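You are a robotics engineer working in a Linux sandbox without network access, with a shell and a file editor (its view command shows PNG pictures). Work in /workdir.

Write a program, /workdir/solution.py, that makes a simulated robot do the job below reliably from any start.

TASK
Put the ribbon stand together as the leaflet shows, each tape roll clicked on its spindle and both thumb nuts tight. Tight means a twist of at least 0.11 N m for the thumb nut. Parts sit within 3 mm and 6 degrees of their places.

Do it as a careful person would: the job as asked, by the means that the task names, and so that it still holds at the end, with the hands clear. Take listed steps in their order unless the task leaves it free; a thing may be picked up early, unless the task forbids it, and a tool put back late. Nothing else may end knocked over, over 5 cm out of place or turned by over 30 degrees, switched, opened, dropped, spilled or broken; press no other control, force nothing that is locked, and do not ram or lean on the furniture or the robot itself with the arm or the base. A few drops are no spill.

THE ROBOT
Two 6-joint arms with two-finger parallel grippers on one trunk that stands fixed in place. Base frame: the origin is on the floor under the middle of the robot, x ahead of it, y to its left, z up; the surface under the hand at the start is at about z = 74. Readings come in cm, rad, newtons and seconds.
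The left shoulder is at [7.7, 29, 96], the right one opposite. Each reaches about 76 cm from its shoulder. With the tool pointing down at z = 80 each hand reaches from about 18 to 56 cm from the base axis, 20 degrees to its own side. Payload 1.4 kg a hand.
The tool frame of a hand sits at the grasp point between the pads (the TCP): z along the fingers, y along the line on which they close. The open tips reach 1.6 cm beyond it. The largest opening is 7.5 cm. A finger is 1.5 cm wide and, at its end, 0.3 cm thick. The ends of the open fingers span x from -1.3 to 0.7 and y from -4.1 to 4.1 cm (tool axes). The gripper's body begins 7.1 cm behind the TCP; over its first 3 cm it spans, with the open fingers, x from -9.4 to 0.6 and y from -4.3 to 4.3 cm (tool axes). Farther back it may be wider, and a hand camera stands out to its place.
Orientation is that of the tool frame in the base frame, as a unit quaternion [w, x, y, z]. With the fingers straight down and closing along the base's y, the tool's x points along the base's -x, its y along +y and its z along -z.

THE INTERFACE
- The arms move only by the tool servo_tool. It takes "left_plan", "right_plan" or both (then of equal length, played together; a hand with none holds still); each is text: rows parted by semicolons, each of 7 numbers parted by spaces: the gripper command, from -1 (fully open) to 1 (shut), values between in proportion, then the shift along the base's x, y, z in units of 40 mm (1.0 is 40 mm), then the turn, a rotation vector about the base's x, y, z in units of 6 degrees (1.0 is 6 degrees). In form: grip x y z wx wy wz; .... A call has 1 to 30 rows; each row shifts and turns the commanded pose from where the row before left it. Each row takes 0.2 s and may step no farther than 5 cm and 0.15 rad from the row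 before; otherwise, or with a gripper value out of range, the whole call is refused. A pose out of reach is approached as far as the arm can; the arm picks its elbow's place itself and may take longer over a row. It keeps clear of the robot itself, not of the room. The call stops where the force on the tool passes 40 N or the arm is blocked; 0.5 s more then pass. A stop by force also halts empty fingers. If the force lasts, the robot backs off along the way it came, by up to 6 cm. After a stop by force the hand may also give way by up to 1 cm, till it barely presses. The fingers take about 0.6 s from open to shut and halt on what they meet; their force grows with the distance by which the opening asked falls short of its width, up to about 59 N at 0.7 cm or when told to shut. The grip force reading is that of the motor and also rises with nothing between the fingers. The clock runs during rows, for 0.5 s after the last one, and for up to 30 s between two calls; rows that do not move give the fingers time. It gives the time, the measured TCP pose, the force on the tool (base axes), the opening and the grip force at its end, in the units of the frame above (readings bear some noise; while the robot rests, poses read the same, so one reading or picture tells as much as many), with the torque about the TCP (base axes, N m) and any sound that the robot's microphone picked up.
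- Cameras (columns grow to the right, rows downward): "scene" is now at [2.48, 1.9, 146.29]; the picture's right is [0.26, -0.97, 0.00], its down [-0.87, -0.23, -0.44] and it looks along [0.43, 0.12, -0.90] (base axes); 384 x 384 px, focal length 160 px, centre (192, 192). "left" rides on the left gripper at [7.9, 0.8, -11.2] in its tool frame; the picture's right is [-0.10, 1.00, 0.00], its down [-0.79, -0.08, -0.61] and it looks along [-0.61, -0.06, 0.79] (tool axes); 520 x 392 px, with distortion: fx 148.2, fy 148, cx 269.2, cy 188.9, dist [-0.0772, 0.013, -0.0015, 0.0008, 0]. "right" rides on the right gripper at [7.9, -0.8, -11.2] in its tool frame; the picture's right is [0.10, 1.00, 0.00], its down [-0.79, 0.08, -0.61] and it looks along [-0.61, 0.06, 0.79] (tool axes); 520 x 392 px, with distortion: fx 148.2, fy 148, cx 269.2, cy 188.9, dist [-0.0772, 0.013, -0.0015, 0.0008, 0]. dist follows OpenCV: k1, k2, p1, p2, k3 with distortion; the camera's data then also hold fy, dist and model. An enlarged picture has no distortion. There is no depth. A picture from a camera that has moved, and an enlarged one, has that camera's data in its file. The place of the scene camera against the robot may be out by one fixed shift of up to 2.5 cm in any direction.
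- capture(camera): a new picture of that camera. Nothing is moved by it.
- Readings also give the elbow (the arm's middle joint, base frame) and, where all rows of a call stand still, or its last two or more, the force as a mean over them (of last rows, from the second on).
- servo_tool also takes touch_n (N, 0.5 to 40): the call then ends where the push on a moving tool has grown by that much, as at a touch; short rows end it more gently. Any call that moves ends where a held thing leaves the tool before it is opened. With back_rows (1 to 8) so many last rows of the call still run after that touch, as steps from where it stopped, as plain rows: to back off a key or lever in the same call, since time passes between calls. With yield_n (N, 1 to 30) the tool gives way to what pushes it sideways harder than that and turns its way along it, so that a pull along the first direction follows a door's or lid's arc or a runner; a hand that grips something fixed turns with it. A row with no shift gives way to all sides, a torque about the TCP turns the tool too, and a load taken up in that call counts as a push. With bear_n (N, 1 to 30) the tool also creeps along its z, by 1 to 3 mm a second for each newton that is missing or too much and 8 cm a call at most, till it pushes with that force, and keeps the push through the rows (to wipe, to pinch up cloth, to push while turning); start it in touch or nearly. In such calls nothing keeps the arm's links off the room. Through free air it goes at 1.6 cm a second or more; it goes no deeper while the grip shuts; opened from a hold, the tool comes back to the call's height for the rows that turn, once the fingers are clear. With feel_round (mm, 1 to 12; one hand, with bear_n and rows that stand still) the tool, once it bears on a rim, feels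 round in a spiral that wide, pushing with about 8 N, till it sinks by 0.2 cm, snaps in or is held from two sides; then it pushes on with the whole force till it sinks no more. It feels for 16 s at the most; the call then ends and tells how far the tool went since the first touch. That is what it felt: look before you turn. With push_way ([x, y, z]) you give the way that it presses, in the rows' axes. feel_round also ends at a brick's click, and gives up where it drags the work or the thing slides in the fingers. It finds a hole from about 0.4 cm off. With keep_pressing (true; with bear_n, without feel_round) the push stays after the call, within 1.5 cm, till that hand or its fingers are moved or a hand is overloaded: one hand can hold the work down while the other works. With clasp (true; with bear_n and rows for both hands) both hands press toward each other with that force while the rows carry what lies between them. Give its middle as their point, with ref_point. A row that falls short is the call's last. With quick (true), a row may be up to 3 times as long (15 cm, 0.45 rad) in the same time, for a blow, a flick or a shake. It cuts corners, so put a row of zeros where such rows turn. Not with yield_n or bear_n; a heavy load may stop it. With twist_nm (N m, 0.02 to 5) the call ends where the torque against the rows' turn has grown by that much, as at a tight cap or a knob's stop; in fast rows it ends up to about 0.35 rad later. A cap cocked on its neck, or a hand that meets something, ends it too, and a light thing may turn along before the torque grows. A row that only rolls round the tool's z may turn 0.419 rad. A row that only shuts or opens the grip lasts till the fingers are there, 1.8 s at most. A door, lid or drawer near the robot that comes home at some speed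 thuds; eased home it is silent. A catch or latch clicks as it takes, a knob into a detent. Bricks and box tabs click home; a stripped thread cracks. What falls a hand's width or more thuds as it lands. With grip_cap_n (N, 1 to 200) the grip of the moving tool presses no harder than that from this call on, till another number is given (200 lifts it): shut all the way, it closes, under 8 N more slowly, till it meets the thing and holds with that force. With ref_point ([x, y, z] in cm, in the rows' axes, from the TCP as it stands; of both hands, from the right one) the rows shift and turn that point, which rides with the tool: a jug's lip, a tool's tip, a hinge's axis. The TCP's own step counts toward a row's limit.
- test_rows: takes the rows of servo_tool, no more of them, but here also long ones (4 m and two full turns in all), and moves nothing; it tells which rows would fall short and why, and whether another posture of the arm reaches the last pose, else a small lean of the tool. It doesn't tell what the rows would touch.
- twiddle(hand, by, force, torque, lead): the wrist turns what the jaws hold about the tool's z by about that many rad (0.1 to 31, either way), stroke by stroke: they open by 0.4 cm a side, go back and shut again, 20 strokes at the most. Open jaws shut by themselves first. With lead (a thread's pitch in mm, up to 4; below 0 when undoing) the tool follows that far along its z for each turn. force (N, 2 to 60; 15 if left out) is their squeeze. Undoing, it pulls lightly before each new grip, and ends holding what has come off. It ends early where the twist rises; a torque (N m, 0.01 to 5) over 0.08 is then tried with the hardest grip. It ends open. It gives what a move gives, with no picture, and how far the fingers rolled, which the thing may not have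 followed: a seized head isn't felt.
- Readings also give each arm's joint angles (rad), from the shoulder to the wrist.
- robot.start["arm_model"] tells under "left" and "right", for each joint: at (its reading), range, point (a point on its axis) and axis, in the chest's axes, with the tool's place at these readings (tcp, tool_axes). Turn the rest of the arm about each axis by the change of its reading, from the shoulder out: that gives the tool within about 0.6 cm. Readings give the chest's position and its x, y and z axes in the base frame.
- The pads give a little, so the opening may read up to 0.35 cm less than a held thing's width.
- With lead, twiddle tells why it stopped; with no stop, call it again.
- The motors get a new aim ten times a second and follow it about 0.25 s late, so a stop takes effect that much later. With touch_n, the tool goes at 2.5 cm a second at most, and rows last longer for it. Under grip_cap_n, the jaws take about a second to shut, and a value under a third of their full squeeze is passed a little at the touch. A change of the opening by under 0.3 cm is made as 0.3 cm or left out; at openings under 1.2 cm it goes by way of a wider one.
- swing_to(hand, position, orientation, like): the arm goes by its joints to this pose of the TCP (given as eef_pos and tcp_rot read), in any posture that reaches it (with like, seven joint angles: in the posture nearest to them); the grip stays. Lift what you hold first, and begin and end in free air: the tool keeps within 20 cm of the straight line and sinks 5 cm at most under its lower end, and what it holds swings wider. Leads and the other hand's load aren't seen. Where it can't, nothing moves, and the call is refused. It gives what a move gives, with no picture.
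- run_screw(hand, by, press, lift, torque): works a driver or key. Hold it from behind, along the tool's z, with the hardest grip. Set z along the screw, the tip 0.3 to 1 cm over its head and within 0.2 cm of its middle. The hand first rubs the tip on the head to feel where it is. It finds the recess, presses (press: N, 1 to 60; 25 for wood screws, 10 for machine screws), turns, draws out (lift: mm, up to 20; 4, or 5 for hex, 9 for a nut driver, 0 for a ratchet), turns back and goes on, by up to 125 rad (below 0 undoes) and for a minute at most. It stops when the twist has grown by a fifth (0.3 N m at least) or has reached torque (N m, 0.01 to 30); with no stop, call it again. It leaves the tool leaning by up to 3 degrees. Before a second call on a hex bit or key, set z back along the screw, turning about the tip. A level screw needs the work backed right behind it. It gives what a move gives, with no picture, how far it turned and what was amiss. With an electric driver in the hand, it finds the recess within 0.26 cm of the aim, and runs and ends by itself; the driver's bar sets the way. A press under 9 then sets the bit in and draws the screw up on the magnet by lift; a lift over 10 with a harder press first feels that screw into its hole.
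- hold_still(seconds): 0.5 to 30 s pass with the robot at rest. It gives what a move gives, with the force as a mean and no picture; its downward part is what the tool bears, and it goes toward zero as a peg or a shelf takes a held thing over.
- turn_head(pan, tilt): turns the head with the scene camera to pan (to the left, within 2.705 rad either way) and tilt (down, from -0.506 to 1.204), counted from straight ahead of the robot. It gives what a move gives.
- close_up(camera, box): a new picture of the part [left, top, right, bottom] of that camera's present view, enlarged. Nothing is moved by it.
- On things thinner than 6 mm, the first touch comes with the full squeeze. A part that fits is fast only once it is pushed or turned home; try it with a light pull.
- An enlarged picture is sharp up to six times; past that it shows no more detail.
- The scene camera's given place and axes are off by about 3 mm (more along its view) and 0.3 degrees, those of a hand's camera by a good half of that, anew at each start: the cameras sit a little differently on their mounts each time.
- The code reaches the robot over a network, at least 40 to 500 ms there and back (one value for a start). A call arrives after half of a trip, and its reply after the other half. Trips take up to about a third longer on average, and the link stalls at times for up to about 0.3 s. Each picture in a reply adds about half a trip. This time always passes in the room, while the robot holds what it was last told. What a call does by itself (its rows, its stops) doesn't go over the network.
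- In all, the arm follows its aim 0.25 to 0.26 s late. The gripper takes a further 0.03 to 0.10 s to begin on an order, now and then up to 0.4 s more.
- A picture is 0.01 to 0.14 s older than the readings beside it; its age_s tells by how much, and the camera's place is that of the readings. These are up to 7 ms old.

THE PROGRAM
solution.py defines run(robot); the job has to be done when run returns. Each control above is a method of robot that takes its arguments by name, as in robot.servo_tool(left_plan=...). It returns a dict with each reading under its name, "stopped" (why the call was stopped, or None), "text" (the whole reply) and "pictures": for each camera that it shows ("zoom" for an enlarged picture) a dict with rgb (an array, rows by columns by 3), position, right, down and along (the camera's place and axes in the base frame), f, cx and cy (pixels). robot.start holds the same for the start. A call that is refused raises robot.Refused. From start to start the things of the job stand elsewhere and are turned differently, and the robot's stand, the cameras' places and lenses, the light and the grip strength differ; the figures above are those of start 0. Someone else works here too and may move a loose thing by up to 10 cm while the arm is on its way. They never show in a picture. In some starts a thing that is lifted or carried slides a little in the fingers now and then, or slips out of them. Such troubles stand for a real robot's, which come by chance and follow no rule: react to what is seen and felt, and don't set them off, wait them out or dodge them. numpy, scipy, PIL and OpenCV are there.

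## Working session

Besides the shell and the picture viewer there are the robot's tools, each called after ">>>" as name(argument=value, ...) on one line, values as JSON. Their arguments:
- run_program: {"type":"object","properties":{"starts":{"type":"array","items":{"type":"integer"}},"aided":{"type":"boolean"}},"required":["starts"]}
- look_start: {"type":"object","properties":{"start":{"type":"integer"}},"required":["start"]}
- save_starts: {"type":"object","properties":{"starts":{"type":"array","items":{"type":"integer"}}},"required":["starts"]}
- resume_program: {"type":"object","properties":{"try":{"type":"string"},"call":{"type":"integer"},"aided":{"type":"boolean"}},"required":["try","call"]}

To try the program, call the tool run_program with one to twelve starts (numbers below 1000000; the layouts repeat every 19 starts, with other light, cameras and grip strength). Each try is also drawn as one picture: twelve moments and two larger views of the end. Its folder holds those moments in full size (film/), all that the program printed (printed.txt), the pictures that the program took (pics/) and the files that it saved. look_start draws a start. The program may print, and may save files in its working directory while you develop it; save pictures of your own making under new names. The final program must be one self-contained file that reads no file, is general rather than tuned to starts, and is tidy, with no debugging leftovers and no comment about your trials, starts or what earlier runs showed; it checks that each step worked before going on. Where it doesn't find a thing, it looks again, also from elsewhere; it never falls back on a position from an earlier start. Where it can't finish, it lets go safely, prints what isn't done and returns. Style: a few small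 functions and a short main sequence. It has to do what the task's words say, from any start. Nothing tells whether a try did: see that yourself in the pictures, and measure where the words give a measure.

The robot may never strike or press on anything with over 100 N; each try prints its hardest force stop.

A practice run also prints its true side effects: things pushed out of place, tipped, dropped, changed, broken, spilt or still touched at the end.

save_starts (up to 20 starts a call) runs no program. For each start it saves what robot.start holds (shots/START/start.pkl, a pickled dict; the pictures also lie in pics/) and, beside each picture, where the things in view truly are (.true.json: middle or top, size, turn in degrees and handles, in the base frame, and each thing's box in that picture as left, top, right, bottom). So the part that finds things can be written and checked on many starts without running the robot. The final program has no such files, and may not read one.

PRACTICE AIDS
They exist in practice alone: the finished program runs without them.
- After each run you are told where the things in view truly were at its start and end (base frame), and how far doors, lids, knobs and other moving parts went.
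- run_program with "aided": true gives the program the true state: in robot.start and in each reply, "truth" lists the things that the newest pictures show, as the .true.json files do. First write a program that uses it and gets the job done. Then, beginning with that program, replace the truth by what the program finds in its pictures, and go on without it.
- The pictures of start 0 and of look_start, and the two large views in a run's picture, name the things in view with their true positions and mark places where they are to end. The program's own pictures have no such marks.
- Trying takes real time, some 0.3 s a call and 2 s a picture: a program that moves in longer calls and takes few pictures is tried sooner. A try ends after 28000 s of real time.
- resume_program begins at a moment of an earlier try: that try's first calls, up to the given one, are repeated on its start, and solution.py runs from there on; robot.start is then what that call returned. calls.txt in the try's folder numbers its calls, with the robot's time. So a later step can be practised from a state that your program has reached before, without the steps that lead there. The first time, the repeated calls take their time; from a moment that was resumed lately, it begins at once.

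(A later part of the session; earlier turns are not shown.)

```bash
cd /workdir; ls; ls dev dev/src; wc -l dev/src/*; cat dev/build.sh
```

```text
dev
pics
runs
shots
solution.py
start0
tmp
dev:
DROPS
NONUTS
__pycache__
ak.py
build.sh
debug.py
dl.py
ef.py
kin.py
main.py
pt.py
src
sub.py
vis.py

dev/src:
1_geometry.py
2_vision.py
3_robot.py
4_survey.py
5_plan.py
6_cell.py
7_skills.py
8_main.py
  227 dev/src/1_geometry.py
  124 dev/src/2_vision.py
  192 dev/src/3_robot.py
  169 dev/src/4_survey.py
  206 dev/src/5_plan.py
  200 dev/src/6_cell.py
  367 dev/src/7_skills.py
   88 dev/src/8_main.py
 1573 total
#!/bin/sh
# build.sh [steps [resume.pkl]] -> dev/main.py, and solution.py with debug hooks
cd /workdir; cat dev/src/*.py > dev/main.py
{ cat dev/main.py dev/debug.py; echo "STEPS=${1:-0}; RESUME='${2:+/workdir/runs/$2}'"; } > solution.py
```

```bash
cd /workdir; cat dev/src/1_geometry.py dev/src/2_vision.py
```

```text
"""Puts the ribbon stand together as its leaflet shows. Lengths are in cm, angles in degrees, poses are 4 x 4."""
from collections import namedtuple
from functools import reduce

import cv2
import numpy as np
from numpy.linalg import inv, norm
from scipy.optimize import least_squares
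from scipy.spatial import cKDTree
from scipy.spatial.transform import Rotation

X, Y, Z = 0, 1, 2
TABLE = 74.0


class Failed(Exception):
    """A step did not work."""


def ranked(entries):
    """Entries that begin with a score, from the highest."""
    return sorted(entries, key=lambda entry: -entry[0])


def best(entries):
    return ranked(entries)[0]


# ---------------------------------------------------------------- poses

def shift(x=0.0, y=0.0, z=0.0):
    pose = np.zeros(np.broadcast(x, y, z).shape + (4, 4)) + np.eye(4)
    pose[..., 0, 3], pose[..., 1, 3], pose[..., 2, 3] = x, y, z
    return pose


def turn(axis, angle):
    pose, angle, i, j = shift(np.zeros(np.shape(angle))), np.radians(angle), (axis + 1) % 3, (axis + 2) % 3
    pose[..., i, i] = pose[..., j, j] = np.cos(angle)
    pose[..., j, i], pose[..., i, j] = np.sin(angle), -np.sin(angle)
    return pose


def screw(step):
    """The pose for a shift and a rotation vector."""
    pose = shift(*step[:3])
    pose[:3, :3] = Rotation.from_rotvec(step[3:], degrees=True).as_matrix()
    return pose


def between(a, b):
    """The shift and the rotation vector that lead from pose a to pose b."""
    return np.r_[(b - a)[:3, 3], Rotation.from_matrix(b[:3, :3] @ a[:3, :3].T).as_rotvec(degrees=True)]


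def stepped(pose, step):
    """The pose after a shift and a turn about its own origin."""
    return shift(*pose[:3, 3]) @ screw(step) @ shift(*-pose[:3, 3]) @ pose


def moved(pose, points):
    return points @ np.swapaxes(pose[..., :3, :3], -1, -2) + pose[..., None, :3, 3]


def thinned(points, spacing):
    return points[np.unique(points // spacing, axis=0, return_index=True)[1]]


def levelled(pose, measured):
    """The pose, only shifted sideways and turned about the upright to match a measured one."""
    return stepped(pose, between(pose, measured) * (1, 1, 0, 0, 0, 1))


def heading(pose):
    return np.degrees(np.arctan2(pose[..., 1, 0], pose[..., 0, 0]))


def pointing_down(pitch=0.0):
    """A tool whose fingers point down and, by the pitch, toward +x. Its camera is on the -x side."""
    return turn(Y, 180 - np.asarray(pitch))


# ---------------------------------------------------------------- shapes

class Prism:
    """A counterclockwise outline drawn out along z. With no height it is a mere line on an upward face."""

    def __init__(self, outline, low, high, frame=np.eye(4)):
        self.outline, self.low, self.high, self.frame = np.array(outline, float), low, high, frame
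        corners = np.c_[self.outline, np.zeros(len(outline))]
        sides = np.roll(corners, -1, 0) - corners
        up = np.array([0, 0, 1.0])
        normals = np.cross(sides, up) / norm(sides, axis=1)[:, None]
        edges = []
        for corner, side, normal, before in zip(corners, sides, normals, np.roll(normals, 1, 0)):
            lines = [(corner + high * up, side, up, normal if high > low else up)]
            if high > low:
                lines += [(corner + low * up, side, -up, normal), (corner + low * up, (high - low) * up, before, normal)]
            for start, way, one, other in lines:
                count = int(norm(way) / 0.25) + 1
                edges += [(start + way * (k + 0.5) / count, way / norm(way), one, other) for k in range(count)]
        self.edges = moved_edges(frame, np.array(edges))

    def cloud(self):
        points, middle = self.edges[:, 0], self.edges[:, 0].mean(0)
        inward = (middle - points) @ self.frame[:3, :2] @ self.frame[:3, :2].T
        return np.vstack([points + share * inward for share in np.arange(0, 1, 0.2)])

    def hides(self, eye, points):
        """Which of the points this prism hides from the eye."""
        eye, points = moved(inv(self.frame), eye[None]), moved(inv(self.frame), points)
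        rays = points - eye
        ends = np.clip(np.sort((np.array([self.low, self.high]) - eye[0, 2]) / (rays[:, 2:] + 1e-9)), 0, 1)
        corner = self.outline - eye[0, :2]
        side = np.roll(corner, -1, 0) - corner
        across = rays[:, :1] * side[:, 1] - rays[:, 1:2] * side[:, 0] + 1e-12
        on_ray = (corner[:, 0] * side[:, 1] - corner[:, 1] * side[:, 0]) / across
        on_side = (corner[:, 0] * rays[:, 1:2] - corner[:, 1] * rays[:, :1]) / across
        beyond = (on_side >= 0) & (on_side < 1) & (on_ray > ends[:, :1])
        return (ends[:, 0] < ends[:, 1]) & ((beyond.sum(1) % 2 == 1) | (beyond & (on_ray < ends[:, 1:])).any(1))


def moved_edges(pose, edges):
    """An edge sample holds a point, the edge's direction and the normals of the two faces that meet there."""
    edges = edges @ pose[:3, :3].T
    edges[:, 0] += pose[:3, 3]
    return edges


def circle(radius, count=48):
    angles = np.linspace(0, 2 * np.pi, count, endpoint=False)
    return np.c_[np.cos(angles), np.sin(angles)] * np.reshape(radius, (-1, 1))


def rectangle(x, y):
    return np.array([(x, y), (-x, y), (-x, -y), (x, -y)])


def rounded(x, y, radius):
    arc = circle(radius, 24)
    return np.vstack([np.roll(arc, -6 * k, 0)[:7] + corner for k, corner in enumerate(rectangle(x - radius, y - radius))])


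def rings(height, *radii, frame=np.eye(4)):
    return [Prism(circle(radius), height, height, frame) for radius in radii]


def spindle_shape(z):
    return [Prism(circle(r), z + low, z + high) for r, low, high in
            ((0.275, -0.5, 0), (1.6, 0, 0.25), (1.25, 0.25, 2.2), (0.275, 2.3, 2.8))]


UPRIGHT = turn(X, 90)
SLOTS, POSTS, ROW = (-11.2, -7.6, -4.0), (1.8, 9.3), 0.5
PLATE, POST_TOP, TRAY_TOP = 2.2, 8.6, 1.8
CHEEK = [(-3, -1.2), (3, -1.2), (3, 0), (4.7, 0), (4.3, 3.2), (2.7, 5.1), (1.85, 5.1), (1.65, 4.9), (1.65, 3.65), (0.95, 3.65),
         (0.95, 4.9), (0.75, 5.1), (-0.15, 5.1), (-2.3, 2.7), (-4.2, 2.7), (-4.6, 4.3), (-5.0, 4.3), (-5.2, 4.1), (-5.2, 3.3),
         (-6.0, 3.3), (-6.0, 4.1), (-6.2, 4.3), (-6.5, 4.3), (-6.5, 0), (-3, 0)]
BAR_NOTCH = [(-0.78, 0), (-0.58, 0.2), (-0.58, 1.05), (0.58, 1.05), (0.58, 0.2), (0.78, 0)]
BAR = [(-4.9, 0), *((x + u, v) for x in (-3.6, 0, 3.6) for u, v in BAR_NOTCH), (4.9, 0), (4.9, 2.6), (-4.9, 2.6)]
ROLL = [Prism(circle(2.9), 0, 1.9), *rings(1.9, 1.47), *rings(0, 1.47, frame=turn(X, 180))]
SHAPES = {
    "base": [Prism(rounded(13.46, 6.46, 1.2), 0.2, PLATE),
             *(Prism(rectangle(0.67, 3.17) + (x, ROW), PLATE, PLATE) for x in SLOTS),
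             *(Prism(circle(r) + (x, ROW), low, high) for x in POSTS for r, low, high in ((0.5, PLATE, 7.3), (0.3, 7.4, POST_TOP)))],
    "tray": [Prism(rounded(7.8, 14.8, 1.0), 0, TRAY_TOP)],
    "cheek": [Prism(CHEEK, -0.5, 0.5, UPRIGHT)],
    "bar": [Prism(BAR, -0.293, 0.293, UPRIGHT), Prism(rectangle(4.9, 0.32), 2.6, 3)],
    "spindle": spindle_shape(0),
    "roll": ROLL,
    "reel": ROLL + spindle_shape(-0.25),
    "spool": [Prism(circle(2.9), 0, 0.12), Prism(circle(2.76), 0.12, 2.08), Prism(circle(2.9), 2.08, 2.2),
              *rings(2.2, 1.71), *rings(2.05, 0.57)],
    "ring": [Prism(circle(2.0), 0, 0.8), *rings(0.8, 0.62), *rings(0, 0.62, frame=turn(X, 180))],
    "nut": [Prism(circle(np.tile([1.52, 1.45, 1.42, 1.45], 12)), 0.42, 1.6), Prism(circle(1.16), 0, 0.42),
            *rings(0, 0.36, frame=turn(X, 180))],
}
ROBOT_PLATE = Prism(rectangle(6, 60) + (10, 0), 79.3, 85.3)
CLOUDS = {kind: thinned(np.vstack([prism.cloud() for prism in prisms]), 0.35) for kind, prisms in SHAPES.items()}


class Part:
    """A thing of the job. The parts that ride on it move with it."""

    def __init__(self, name, kind, colour):
        self.name, self.kind, self.colour = name, kind, colour
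        self.pose, self.found, self.host, self.riders, self.rescue = np.eye(4), False, None, [], None

    def move_to(self, pose):
        for rider in self.riders:
            rider.move_to(pose @ inv(self.pose) @ rider.pose)
        self.pose = pose

    def ride_on(self, host):
        if self.host:
            self.host.riders.remove(self)
        if host:
            host.riders.append(self)
        self.host = host

    def lose(self):
        self.ride_on(None)
        self.found = False

    def middle(self, pose):
        return moved(pose, CLOUDS[self.kind]).mean(0)

    def resting(self, attitude):
        """Its pose when it rests in this attitude on the origin."""
        return shift(*-self.middle(attitude)[:2], -moved(attitude, CLOUDS[self.kind])[:, Z].min()) @ attitude

    def size(self):
        return norm(CLOUDS[self.kind] - CLOUDS[self.kind].mean(0), axis=1).max()

    def edges(self):
        """Its own and its riders' edge samples, in its own frame."""
        return np.vstack([prism.edges for prism in SHAPES[self.kind]] +
                         [moved_edges(inv(self.pose) @ rider.pose, rider.edges()) for rider in self.riders])

    def cloud(self):
        """Points all over it and its riders, in its own frame."""
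        return np.vstack([CLOUDS[self.kind]] + [moved(inv(self.pose) @ rider.pose, rider.cloud()) for rider in self.riders])

    def solids(self, pose):
        """Its own and its riders' solid prisms with their poses, if it stood at this pose."""
        return [(prism, pose) for prism in SHAPES[self.kind] if prism.high > prism.low] + \
               [solid for rider in self.riders for solid in rider.solids(pose @ inv(self.pose) @ rider.pose)]

# ---------------------------------------------------------------- measuring in pictures

def camera_pose(picture):
    pose = shift(*picture["position"])
    pose[:3, :3] = Rotation.from_matrix(np.c_[picture["right"], picture["down"], picture["along"]]).as_matrix()
    return pose


def sample(image, pixels):
    u, v = np.moveaxis(np.float32(pixels - 0.5), -1, 0)
    return cv2.remap(image, u, v, cv2.INTER_LINEAR)


class View:
    """An undistorted picture, the pose of its camera, what of the robot is before it, and the direction of the edges in it."""

    def __init__(self, picture, pose, fingers=()):
        self.rgb, self.pose, self.blinds = np.float32(picture["rgb"]), pose, [(ROBOT_PLATE, shift(0.5)), *fingers]
        self.focal, self.centre = picture["f"], np.array([picture["cx"], picture["cy"]])
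        tones = cv2.GaussianBlur(np.sqrt(self.rgb + 8), (0, 0), 1.0)
        tones += tones - tones.mean(2, keepdims=True)
        du, dv = cv2.Sobel(tones, -1, 1, 0), cv2.Sobel(tones, -1, 0, 1)
        uu, vv, uv = (du * du).sum(2), (dv * dv).sum(2), (du * dv).sum(2)
        self.grain = np.dstack([uu - vv, 2 * uv]) / (uu + vv + 6 * np.median(uu + vv) + 0.3)[..., None]

    def pixels(self, points, pose=np.eye(4)):
        local = moved(inv(self.pose) @ pose, points)
        return self.centre + self.focal * local[..., :2] / np.maximum(local[..., 2:], 0.1)

    def shows(self, pixels, border=4):
        return ((pixels > border) & (pixels < np.array(self.rgb.shape[1::-1]) - border)).all(-1)

    def visible(self, edges, pose, solids):
        """An even choice of the edge samples that show in this picture if their part stands at this pose."""
        points, _, one, other = np.swapaxes(moved_edges(pose, edges), 0, 1)
        eye, pixels, bend = self.pose[:3, 3], self.pixels(points), (one * other).sum(1)
        front = [((eye - points) * normal).sum(1) > 0 for normal in (one, other)]
        keep = np.flatnonzero(self.shows(pixels) & ((front[0] ^ front[1]) | front[0] & ((bend < 0.8) | (bend > 0.9999))))
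        keep = keep[np.unique(pixels[keep] // 5 @ (1, 1000), return_index=True)[1]]
        for prism, place in solids + self.blinds:
            lifted = points[keep] + 0.04 * (one + other)[keep]
            keep = keep[~prism.hides(inv(place)[:3] @ self.pose[:, 3], moved(inv(place), lifted))]
        return edges[keep]

    def traces(self, edges, poses):
        """Where the samples fall at the first pose, their normals, and their shifts toward the other poses."""
        pixels = self.pixels(edges[:, 0], poses)
        ways = self.pixels(edges[:, 0] + 0.01 * edges[:, 1], poses[0]) - pixels[0]
        return pixels[0], ways[:, ::-1] * (1, -1) / (norm(ways, axis=1)[:, None] + 1e-9), pixels[1:] - pixels[0]

    def agreement(self, pixels, normals, blur):
        """How well edges with these normals agree with the picture at these pixels, from -1 to 1."""
        doubled = np.c_[normals[:, 0] ** 2 - normals[:, 1] ** 2, 2 * normals[:, 0] * normals[:, 1]]
        return np.einsum("sni,ni->sn", sample(cv2.GaussianBlur(self.grain, (0, 0), blur), pixels), np.float32(doubled))

    def nearest_edges(self, pixels, normals, reach):
        """How far along each normal the picture's edge lies, and how much to trust it."""
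        steps = np.arange(-reach - 2, reach + 2.1, 0.5)
        lines = pixels + steps[:, None, None] * normals
        colours = sum(sample(self.rgb, lines + side * normals[:, ::-1] * (1, -1)) for side in (-1.5, 0, 1.5))
        slopes = norm(colours[3:] + colours[2:-1] - colours[1:-2] - colours[:-3], axis=2)
        steps, each = steps[1:-2] + 0.25, np.arange(len(pixels))
        peaks = (slopes[1:-1] >= slopes[2:]) & (slopes[1:-1] >= slopes[:-2])
        best = 1 + (peaks * slopes[1:-1] * np.exp(-(steps[1:-1, None] / reach) ** 2)).argmax(0)
        before, peak, after = (slopes[best + k, each] for k in (-1, 0, 1))
        offsets = steps[best] + np.clip(0.25 * (before - after) / np.minimum(before - 2 * peak + after, -1e-6), -0.5, 0.5)
        trust = self.agreement((pixels + offsets[:, None] * normals)[None], normals, 0.7)[0]
        return offsets, np.clip(trust, 0, 1) * peaks[best - 1, each]


def doubt(pose, *sources):
    """The spread of a pose in its own frame. A source is a frame with the spreads along and about its axes."""
    total = np.eye(6) * 1e-6
    for frame, spreads in sources:
        local = inv(pose) @ frame
        steps = np.array([between(np.eye(4), local @ screw(step) @ inv(local)) for step in 0.01 * np.diag(spreads)]) / 0.01
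        total += steps.T @ steps
    return np.linalg.cholesky(total)


def balance(normals):
    """Weights that give a few edges of one direction nearly as much say as many of another."""
    weights = 1 / (((normals @ normals.T) ** 8).sum(1) + 0.05 * len(normals))
    return weights / weights.mean()


def fit(views, part, pose, spread, others=()):
    """Lays the part's edges on those in the pictures. Gives its pose and the share of its edges that were found."""
    edges, random, guess = part.edges(), np.random.default_rng(0), np.zeros(6)

    def visible():
        here = pose @ screw(spread @ guess)
        shown = [(view, view.visible(edges, here, part.solids(here) + list(others))) for view in views]
        return [(view, some) for view, some in shown if len(some) >= 15]

    def traces(shown):
        poses = np.array([pose @ screw(spread @ (guess + step)) for step in 0.01 * np.eye(7, 6, -1)])
        for view, some in shown:
            pixels, normals, shifts = view.traces(some, poses)
            yield view, pixels, normals, shifts / 0.01, (shifts * normals).sum(2).T / 0.01, balance(normals)

    scale, shown = np.inf, visible()
    while shown and scale > 2.5:
        lines = list(traces([(view, some[::len(some) // 300 + 1]) for view, some in shown]))
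        slopes = np.vstack([line[4] * np.sqrt(line[5])[:, None] for line in lines])
        effect = slopes.T @ slopes / len(slopes)
        steps = random.normal(size=(1500, 6)) @ np.linalg.cholesky(1.5 * inv(np.eye(6) + effect / scale ** 2)).T
        steps[0], scale = 0, min(scale, np.sqrt(np.trace(effect))) * 0.42
        scores = sum(view.agreement(pixels + np.tensordot(steps, shifts, 1), normals, np.clip(scale / 2, 1, 12)) @ weights
                     for view, pixels, normals, shifts, _, weights in lines)
        guess += steps[np.argmax(scores / (scores.std() + 1e-9) - 0.08 * ((guess + steps) ** 2).sum(1))]
    shown, found = visible(), 0.0
    for reach in (5, 4, 3, 2, 2) if shown else ():
        lines = [(slopes, weights, *view.nearest_edges(pixels, normals, reach)) for view, pixels, normals, _, slopes, weights in traces(shown)]
        slopes, weights, offsets, trust = (np.concatenate(column) for column in zip(*lines))
        step = np.zeros(6)
        for _ in range(4):
            misses = offsets - slopes @ step
            weighted = slopes.T * weights * trust / (1 + (3 * misses / reach) ** 2) * min(4, 300 / len(trust))
            step = np.linalg.solve(weighted @ slopes + np.eye(6), weighted @ offsets - guess)
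        guess += step
        found = np.average((trust > 0.3) & (abs(misses) < 1.5), weights=weights)
    return pose @ screw(spread @ guess), found
```

```bash
cd /workdir; cat dev/src/3_robot.py dev/src/4_survey.py
```

```text
# ---------------------------------------------------------------- the robot

LINKS = (((6, -30, 96), Z), ((2, 0, 0), Y), ((0, 0, 26.4), Y), ((-6, 0, 24.5), Y), ((0, 0, 7.4), X), ((0, 0, 0), Y))
TOOL = shift(4.4, 16.63, 0) @ turn(X, -90)
LIMITS = np.array([(-147, -87, 25, -88, 2, -118), (171, 118, 174, 88, 177, 118)])
FINGER = Prism([(0.75, 1.65), (-0.5, 1.65), (-8.4, -7), (0.75, -7)], -0.6, 0.6, UPRIGHT)
ELBOW, WIDE_OPEN = 2, 7.5
SLACK = np.array([1.0, 1.0, 20, 2.5, 2.5, 2.5])
AT_EASE = np.repeat((-0.3, -0.75), 3), (0.3, 0.3, 6, 0.75, 0.75, 0.75)


class Link:
    """The line to the robot, with its latest readings."""

    def __init__(self, robot):
        self.robot, self.readings, self.snaps = robot, dict(robot.start), 0

    def call(self, name, **arguments):
        reply = getattr(self.robot, name)(**arguments)
        self.readings.update(reply)
        self.snaps += "snap" in str(reply.get("heard"))
        return reply

    def zoom(self, camera, eye, point, radius):
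        """An enlarged picture of the ball round a point, from a camera that stands at the pose eye."""
        lens, local = self.robot.start["pictures"][camera], inv(eye) @ np.r_[point, 1]
        scale, size = lens["f"] / max(local[2], 1), np.array(lens["rgb"].shape[1::-1])
        half = np.clip(scale * radius, 32, size.min() / 2) * size / size.min()
        middle = np.clip((lens["cx"], lens["cy"]) + scale * local[:2], half, size - half)
        box = [int(value) for value in (*(middle - half), *(middle + half))]
        return self.call("close_up", camera=camera, box=box)["pictures"]["zoom"]


class Arm:
    """One arm. Its poses are true ones: the readings, corrected by the measured joint offsets and camera mount."""

    def __init__(self, link, side):
        self.link, self.side, self.opening = link, side, WIDE_OPEN
        self.mirror = np.diag([1, -1 if side == "left" else 1, 1, 1])
        self.offsets, self.mount, self.load, self.hold, self.width = np.zeros(6), np.eye(4), None, np.eye(4), 0.0
        self.command = self.read_pose()
        self.eye = inv(self.command) @ camera_pose(link.robot.start["pictures"][side])

    def reading(self, name):
        return np.array(self.link.readings[f"{self.side}_{name}"], float)

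    def read_joints(self):
        return np.degrees(np.delete(self.reading("joint angles"), 2))

    def read_pose(self):
        pose = shift(*self.reading("eef_pos"))
        pose[:3, :3] = Rotation.from_quat(np.roll(self.reading("tcp_rot"), -1)).as_matrix()
        return pose

    def joints(self):
        return self.read_joints() + self.offsets

    def correction(self, read_joints):
        return self.forward(read_joints + self.offsets) @ inv(self.forward(read_joints))

    def pose(self):
        return self.correction(self.read_joints()) @ self.read_pose()

    def lead(self):
        """How far the commanded pose is ahead of the tool. The arm is soft and pushes in proportion."""
        return between(self.read_pose(), self.command)

    def forward(self, joints, links=6, end=TOOL):
        pose = np.eye(4)
        for k, (place, axis) in enumerate(LINKS[:links]):
            pose = pose @ shift(*place) @ turn(axis, joints[..., k])
        return self.mirror @ pose @ end @ self.mirror

    def inverse(self, pose):
        """The joint angles for this pose of the tool. Beyond its reach the arm points that way, nearly straight."""
        wrist = shift(-6, 30, -96) @ self.mirror @ pose @ self.mirror @ inv(TOOL)
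        pan = np.arctan2(wrist[..., 1, 3], wrist[..., 0, 3])
        wrist = turn(Z, -np.degrees(pan)) @ wrist
        slope = np.arctan2(wrist[..., 0, 1], wrist[..., 2, 1]) % (2 * np.pi)
        out, up = wrist[..., 0, 3] - 2 - 7.4 * np.sin(slope), wrist[..., 2, 3] - 7.4 * np.cos(slope)
        upper, fore = 26.4, np.hypot(6, 24.5)
        bend = np.arccos(np.clip((out ** 2 + up ** 2 - upper ** 2 - fore ** 2) / (2 * upper * fore), -1, 0.983))
        shoulder = np.arctan2(out, up) - np.arctan2(fore * np.sin(bend), upper + fore * np.cos(bend))
        elbow = bend + np.arctan2(6, 24.5)
        swing, roll = np.arccos(np.clip(wrist[..., 1, 1], -1, 1)), np.arctan2(wrist[..., 1, 0], -wrist[..., 1, 2])
        return np.degrees(np.stack([pan, shoulder, elbow, slope - shoulder - elbow, swing, roll], -1))

    def camera(self):
        return self.pose() @ self.eye @ self.mount

    def look(self, point, radius):
        picture = self.link.zoom(self.side, self.camera(), point, radius)
        fingers = [(FINGER, self.pose() @ shift(y=side * (self.reading("grip_width") / 2 + 0.55))) for side in (-1, 1)]
        return View(picture, self.correction(self.read_joints()) @ camera_pose(picture) @ self.mount, fingers)

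    def play(self, steps, **options):
        """Plays steps of shift and rotation vector. Gives the last reply."""
        grip = 1 - 2 * self.opening / WIDE_OPEN
        rows = [" ".join(f"{value:.5f}" for value in (grip, *step[:3] / 4, *step[3:] / 6)) for step in steps]
        for first in range(0, len(rows), 30):
            reply = self.link.call("servo_tool", **{f"{self.side}_plan": ";".join(rows[first:first + 30])}, **options)
            cut_short = reply["stopped"] or "out of reach" in reply["text"]
            self.command = self.read_pose() if cut_short else reduce(stepped, steps[first:first + 30], self.command)
            if reply["stopped"]:
                break
        if self.read_joints()[ELBOW] < 55:
            self.come_to_rest()
        return reply

    def come_to_rest(self):
        for _ in range(4):
            joints = self.read_joints()
            self.link.call("hold_still", seconds=0.5)
            if abs(self.read_joints() - joints).max() < 0.3:
                break

    def glide(self, joints, pace=1.0):
        """Goes through free air to these joint angles. A stretched arm is hard to control, so the elbow stays bent."""
        joints = joints + max(42 - joints[ELBOW], 0) * np.array([0, -0.5, 1, -0.5, 0, 0])
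        start, end = self.read_joints(), np.clip(joints - self.offsets, *LIMITS)
        for count in range(1 + int(abs(end - start)[ELBOW] / 7), 200):
            shares = np.linspace(0, 1, count + 1)[:, None]
            poses = self.forward(start + (end - start) * (shares - 0.07 * np.sin(2 * np.pi * shares)))
            steps = np.array([between(a, b) for a, b in zip(poses, poses[1:])])
            if (norm(steps.reshape(-1, 2, 3), axis=2) < np.array([4.5, 8.4]) * pace).all():
                break
        if self.play(steps)["stopped"]:
            raise Failed(f"the {self.side} arm was stopped on its way")
        self.command = self.read_pose()

    def rise(self, height, pace=0.4):
        self.glide(self.inverse(shift(z=height) @ self.pose()), pace)

    def nudge(self, step, **options):
        """Moves by a short shift and rotation vector. Gives the reply."""
        step = (np.reshape(step, (2, 3)) @ self.correction(self.read_joints())[:3, :3]).ravel()
        count = int(max(norm(step[:3]) / 1.5, norm(step[3:]) / 4)) + 1
        return self.play([step / count] * count, **options)

    def steer(self, error):
        """A step that works off this error against the joints' friction, but never pushes hard sideways."""
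        lead = self.lead()
        return np.clip(lead + 0.75 * error + 0.05 * np.sign(error) * (abs(error) > 0.07), -SLACK, SLACK) - lead

    def relax(self):
        """Stops pushing on what the tool touches."""
        excess = self.lead() - np.clip(self.lead(), *AT_EASE)
        if norm(excess) > 0.15:
            self.nudge(-excess)

    def settle(self, goal, tolerance):
        """Brings the tool to a nearby pose in free air."""
        for _ in range(6):
            error = between(self.pose(), goal)
            if norm(error / (1, 1, 3, 8, 8, 8)) < tolerance:
                break
            self.nudge(self.steer(error))

    def lower(self, goal, stride, tolerance=np.inf, push=1.5):
        """Goes down to the goal, or till the tool trails its command by push. Gives the height left above the goal."""
        free, waits = max(self.lead()[Z], 0), 0
        for _ in range(24):
            error, behind = between(self.pose(), goal), free - self.lead()[Z]
            if error[Z] > -0.1 or behind > push:
                break
            waits = waits + 1 if waits < 3 and norm(error[:2]) > tolerance else 0
            step = self.steer(error)
            step[Z] = -0.02 if waits else max(error[Z] - 0.5 * max(behind - 0.5, 0), -stride)
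            reply = self.nudge(step)
            if reply["stopped"] or "would meet" in reply["text"]:
                return -error[Z]
        if behind > 0.8:
            self.relax()
        return -error[Z]

    def wiggle(self, radius):
        """Presses down lightly and feels round in a spiral."""
        angles = np.linspace(0, 8 * np.pi, 26)
        radii = radius * np.minimum(0.45 + angles / 30, (8 * np.pi - angles) / 4)
        path = np.c_[radii * np.cos(angles), radii * np.sin(angles), np.full(26, -0.5), np.zeros((26, 3))]
        self.play(np.diff(path, axis=0, prepend=0))

    def holds(self):
        return abs(self.reading("grip_width") - self.width) < 0.5 * self.width

    def grip(self, opening, **options):
        """Moves the fingers. Gives the width they stop at."""
        self.opening = min(opening, WIDE_OPEN)
        self.play(np.zeros((1, 6)), **options)
        return float(self.reading("grip_width"))


# ---------------------------------------------------------------- finding things on the table

CELL = 1 / 3
GRID = np.stack(np.meshgrid(np.arange(10, 90, CELL), np.arange(-55, 65, CELL), TABLE + 2, indexing="ij"), -1)[:, :, 0]
HUES = {"blue": (221, 10), "wood": (30, 8), "yellow": (46, 8), "pink": (336, 12), "purple": (267, 15), "teal": (185, 15),
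        "red": (2, 11), "green": (128, 25)}
ANY_ATTITUDE = np.array([turn(Z, yaw) @ turn(Y, pitch) @ turn(X, roll)
                         for yaw in range(0, 360, 15) for pitch in (-20, 0, 20) for roll in range(-180, 180, 15)])
ANY_AXIS = np.array([turn(Z, yaw) @ turn(X, tilt) for tilt in (0, 15, 35, 60, 90, 120, 165, 180)
                     for yaw in np.linspace(0, 360, 1 + int(20 * np.sin(np.radians(tilt))), endpoint=False)])
DISCS = ("roll", "reel", "spindle", "spool", "ring", "nut")


def cells(points):
    return np.clip(np.rint((points[..., :2] - GRID[0, 0, :2]) / CELL), 0, np.array(GRID.shape[:2]) - 1).astype(np.int32)


def covered(points):
    """The cells of the grid that lie among these points, seen from above."""
    return cv2.fillConvexPoly(np.zeros(GRID.shape[:2], np.uint8), cv2.convexHull(cells(points)[:, ::-1].copy()), 1) > 0


def depth(mask):
    """How far each cell lies inside the mask."""
    return CELL * cv2.distanceTransform(np.uint8(mask), cv2.DIST_L2, 5)


def grown(mask, by):
    return depth(~mask) <= by


def on_table(part, pose, sideways, about):
    """A source of doubt for a part that may have slid and turned where it stands."""
    if part.kind in DISCS and abs(pose[Z, Z]) > 0.9:
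        about = 15 if part.kind == "nut" else 0
    return shift(*pose[:3, 3]), (sideways, sideways, 0, 0, 0, about)


class Survey:
    """The table as seen from above, pieced together from the pictures of one camera."""

    def __init__(self, views):
        self.views, self.taken, image = views, np.zeros(GRID.shape[:2], bool), np.zeros(GRID.shape, np.float32)
        for view in views:
            pixels = view.pixels(GRID)
            image = np.where(view.shows(pixels, 1)[..., None], sample(view.rgb, pixels), image)
        near = np.vstack([image[(abs(GRID[..., :2] - (42, 15)) < 24).all(-1) & image.any(-1)], np.float32((255, 255, 255))])
        grey = np.median(near[(np.ptp(near, axis=1) < 0.3 * near.max(1)) & (near.max(1) > 0.7 * np.percentile(near, 85))], 0)
        self.hue, self.saturation, self.value = cv2.split(cv2.cvtColor(image / grey, cv2.COLOR_RGB2HSV))
        self.bare = (self.saturation < 0.25) & (self.value > 0.55)

    def coloured(self, colour):
        if colour == "black":
            return (self.saturation < 0.4) & (self.value < 0.42) & (self.value > 0)
        hue, tolerance = HUES[colour]
        return (abs((self.hue - hue + 180) % 360 - 180) < tolerance) & (self.saturation > 0.3) & (self.value > 0.25)

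    def shadow(self, part, pose):
        """The cells where the part shows if it stands at this pose."""
        eye, points = self.views[0].pose[:3, 3], moved(pose, part.cloud())
        return covered(eye + (points - eye) * (GRID[0, 0, Z] - eye[Z]) / (points[:, Z:] - eye[Z]))

    def claim(self, part):
        self.taken |= grown(self.shadow(part, part.pose), 0.5)

    def matches(self, part, mask, attitudes):
        """For each attitude of the part, where its outline best matches the mask, and how well."""
        middle = GRID[len(GRID) // 2, GRID.shape[1] // 2] * (1, 1, 0)
        for attitude in attitudes:
            points = moved(attitude, part.cloud())
            reach = int((abs(points[:, :2]).max() + 2.5) / CELL)
            window = tuple(slice(centre - reach, centre + reach + 1) for centre in cells(middle))
            apart = depth(~covered(points + middle)[window])
            inside, round_it = (np.float32(zone / zone.sum()) for zone in (apart == 0, (apart > 0.9) & (apart < 2.2)))
            score = cv2.filter2D(np.float32(mask), -1, inside - round_it) + \
                cv2.filter2D(np.float32(self.bare | self.taken) - 1, -1, 0.5 * round_it)
            yield score.max(), shift(*GRID.reshape(-1, 3)[score.argmax(), :2]) @ attitude

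    def check(self, part, pose, slack=0.15):
        """Fits the part near this pose. Gives its pose and the share of its edges that were found."""
        spread = doubt(pose, (self.views[0].pose, (slack,) * 3 + (0.1,) * 3), on_table(part, pose, 0.7, 8))
        measured, share = fit(self.views[1:] or self.views, part, pose, spread)
        return levelled(pose, measured), share

    def find(self, part, attitudes, slack=0.15):
        """Looks for the part by its colour and checks it by its edges. Gives its pose or None."""
        mask, found = self.coloured(part.colour) & ~self.taken, [(1.1, None)]
        for _ in range(3):
            matches = ranked(self.matches(part, mask, attitudes))[:4]
            for score, pose in matches:
                pose, share = self.check(part, pose, slack)
                found.append((share + score if score > 0.15 else 0, pose))
            if best(found)[0] > 1.3:
                break
            mask &= ~grown(self.shadow(part, matches[0][1]), 1)
        self.quality = np.round([q for q, _ in found[1:]], 2), round(float(score), 2)  #DEV
        return best(found)[1]

    def foreign(self):
        """The cells that show coloured things or printed paper which are no part of the job."""
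        others = ~grown(self.taken, 1) & (GRID[..., X] > 21)
        printed = grown((cv2.morphologyEx(self.value, cv2.MORPH_GRADIENT, np.ones((3, 3))) > 0.4) & others, 2.5) & (self.value > 1.2)
        odd = (printed | (self.saturation > 0.33) & (self.value > 0.4) & ~self.coloured("wood")) & others
        return grown(depth(grown(odd, 2)) > 4.5, 2.5)

    def strangers(self):
        """Points on the foreign things, which are taken to rise steeply from their outlines."""
        odd = self.foreign()
        return np.dstack([GRID[..., :2], TABLE + np.minimum(2 + 2 * depth(odd), 28)])[::2, ::2][odd[::2, ::2]]

    def table_top(self):
        """The cells where a thing can be put down once the parts are out of the way."""
        top = depth(grown(depth(self.bare | self.taken) > 0.7, 1.2)) > 2.2
        return top & ~grown(self.foreign(), 1.5)


class Glimpse:
    """What a survey shows of a lost part: the patches of its colour that the known parts don't explain."""

    def __init__(self, survey, part, cell):
        self.survey, self.part, self.explained = survey, part, np.zeros_like(survey.taken)
        self.solids = [solid for other in cell.on_table() if other.found for solid in other.solids(other.pose)]
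        self.eye = survey.views[0].pose[:3, 3]
        for other in cell.known():
            if other.colour == part.colour:
                self.explained |= grown(survey.shadow(other, other.pose), 0.4)
        for prism, place in survey.views[0].blinds:
            hidden = prism.hides(moved(inv(place), self.eye[None])[0], moved(inv(place), GRID.reshape(-1, 3)))
            self.explained |= grown(hidden.reshape(self.explained.shape), 0.4)
        count, labels = cv2.connectedComponents(np.uint8(grown(depth(survey.coloured(part.colour) & ~self.explained) > 0.4, 0.8)))
        patches, table = [depth(labels == k) > 0.4 for k in range(1, count)], grown(cell.table, 3) & (norm(GRID[..., :2], axis=2) < 72)
        self.patches = [covered(GRID[patch]) for patch in patches
                        if 1.5 < patch.sum() * CELL ** 2 < 8 * part.size() ** 2 and table[patch].any()]

    def nearest(self, point):
        """The patches, from the one that is nearest to where this point shows."""
        return sorted(self.patches, key=lambda patch: norm(self.behind(patch, point[Z]) - point))

    def behind(self, patch, height):
        """The point at this height that shows in the middle of the patch."""
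        ray = GRID[patch].mean(0) - self.eye
        return self.eye + ray * (height - self.eye[Z]) / ray[Z]

    def overlap(self, pose, patches):
        shadow = self.survey.shadow(self.part, pose)
        return max([np.count_nonzero(shadow & patch) / np.count_nonzero(shadow & ~self.explained | patch) for patch in patches] + [0])

    def weigh(self, pose, slack):
        """Fits the part near this pose. Gives how well its edges and its outline then match, and the pose."""
        part, view = self.part, self.survey.views[-1]
        for scale in (slack, 0.4):
            middle = shift(*part.middle(pose))
            sight = middle @ screw(np.r_[0, 0, 0, Rotation.align_vectors(middle[:3, 3] - self.eye, (0, 0, 1))[0].as_rotvec(degrees=True)])
            pose, share = fit([view], part, pose, doubt(pose, (sight, scale * np.array([0.6, 0.6, 1.2, 9, 9, 9]))), self.solids)
        sunk = max(TABLE - 0.5 - moved(pose, CLOUDS[part.kind])[:, Z].min(), 0)
        bore_shows = part.kind == "nut" and pose[:3, Z] @ (pose[:3, 3] - self.eye) > 0  # all edges of its top also fit its underside
        return share + self.overlap(pose, self.patches) - 0.3 * sunk + 0.1 * bore_shows, pose

    def guesses(self, patch):
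        """The weighed poses, in any attitude, in which the part explains this patch best."""
        part, poses = self.part, []
        attitudes = ANY_AXIS[(ANY_AXIS[:, Z, Z] > -0.1) | (part.kind in ("reel", "nut"))] if part.kind in DISCS else ANY_ATTITUDE
        for attitude in attitudes @ shift(*-part.middle(np.eye(4))):
            heights = np.array([0, 2, 4, 6, 8]) + TABLE - moved(attitude, CLOUDS[part.kind])[:, Z].min()
            tries = [shift(*self.behind(patch, height)) @ attitude for height in heights]
            poses.append(best((self.overlap(pose, [patch]), pose) for pose in tries))
        return ranked(self.weigh(pose, 1) for _, pose in ranked(poses)[:50])[:5]
```

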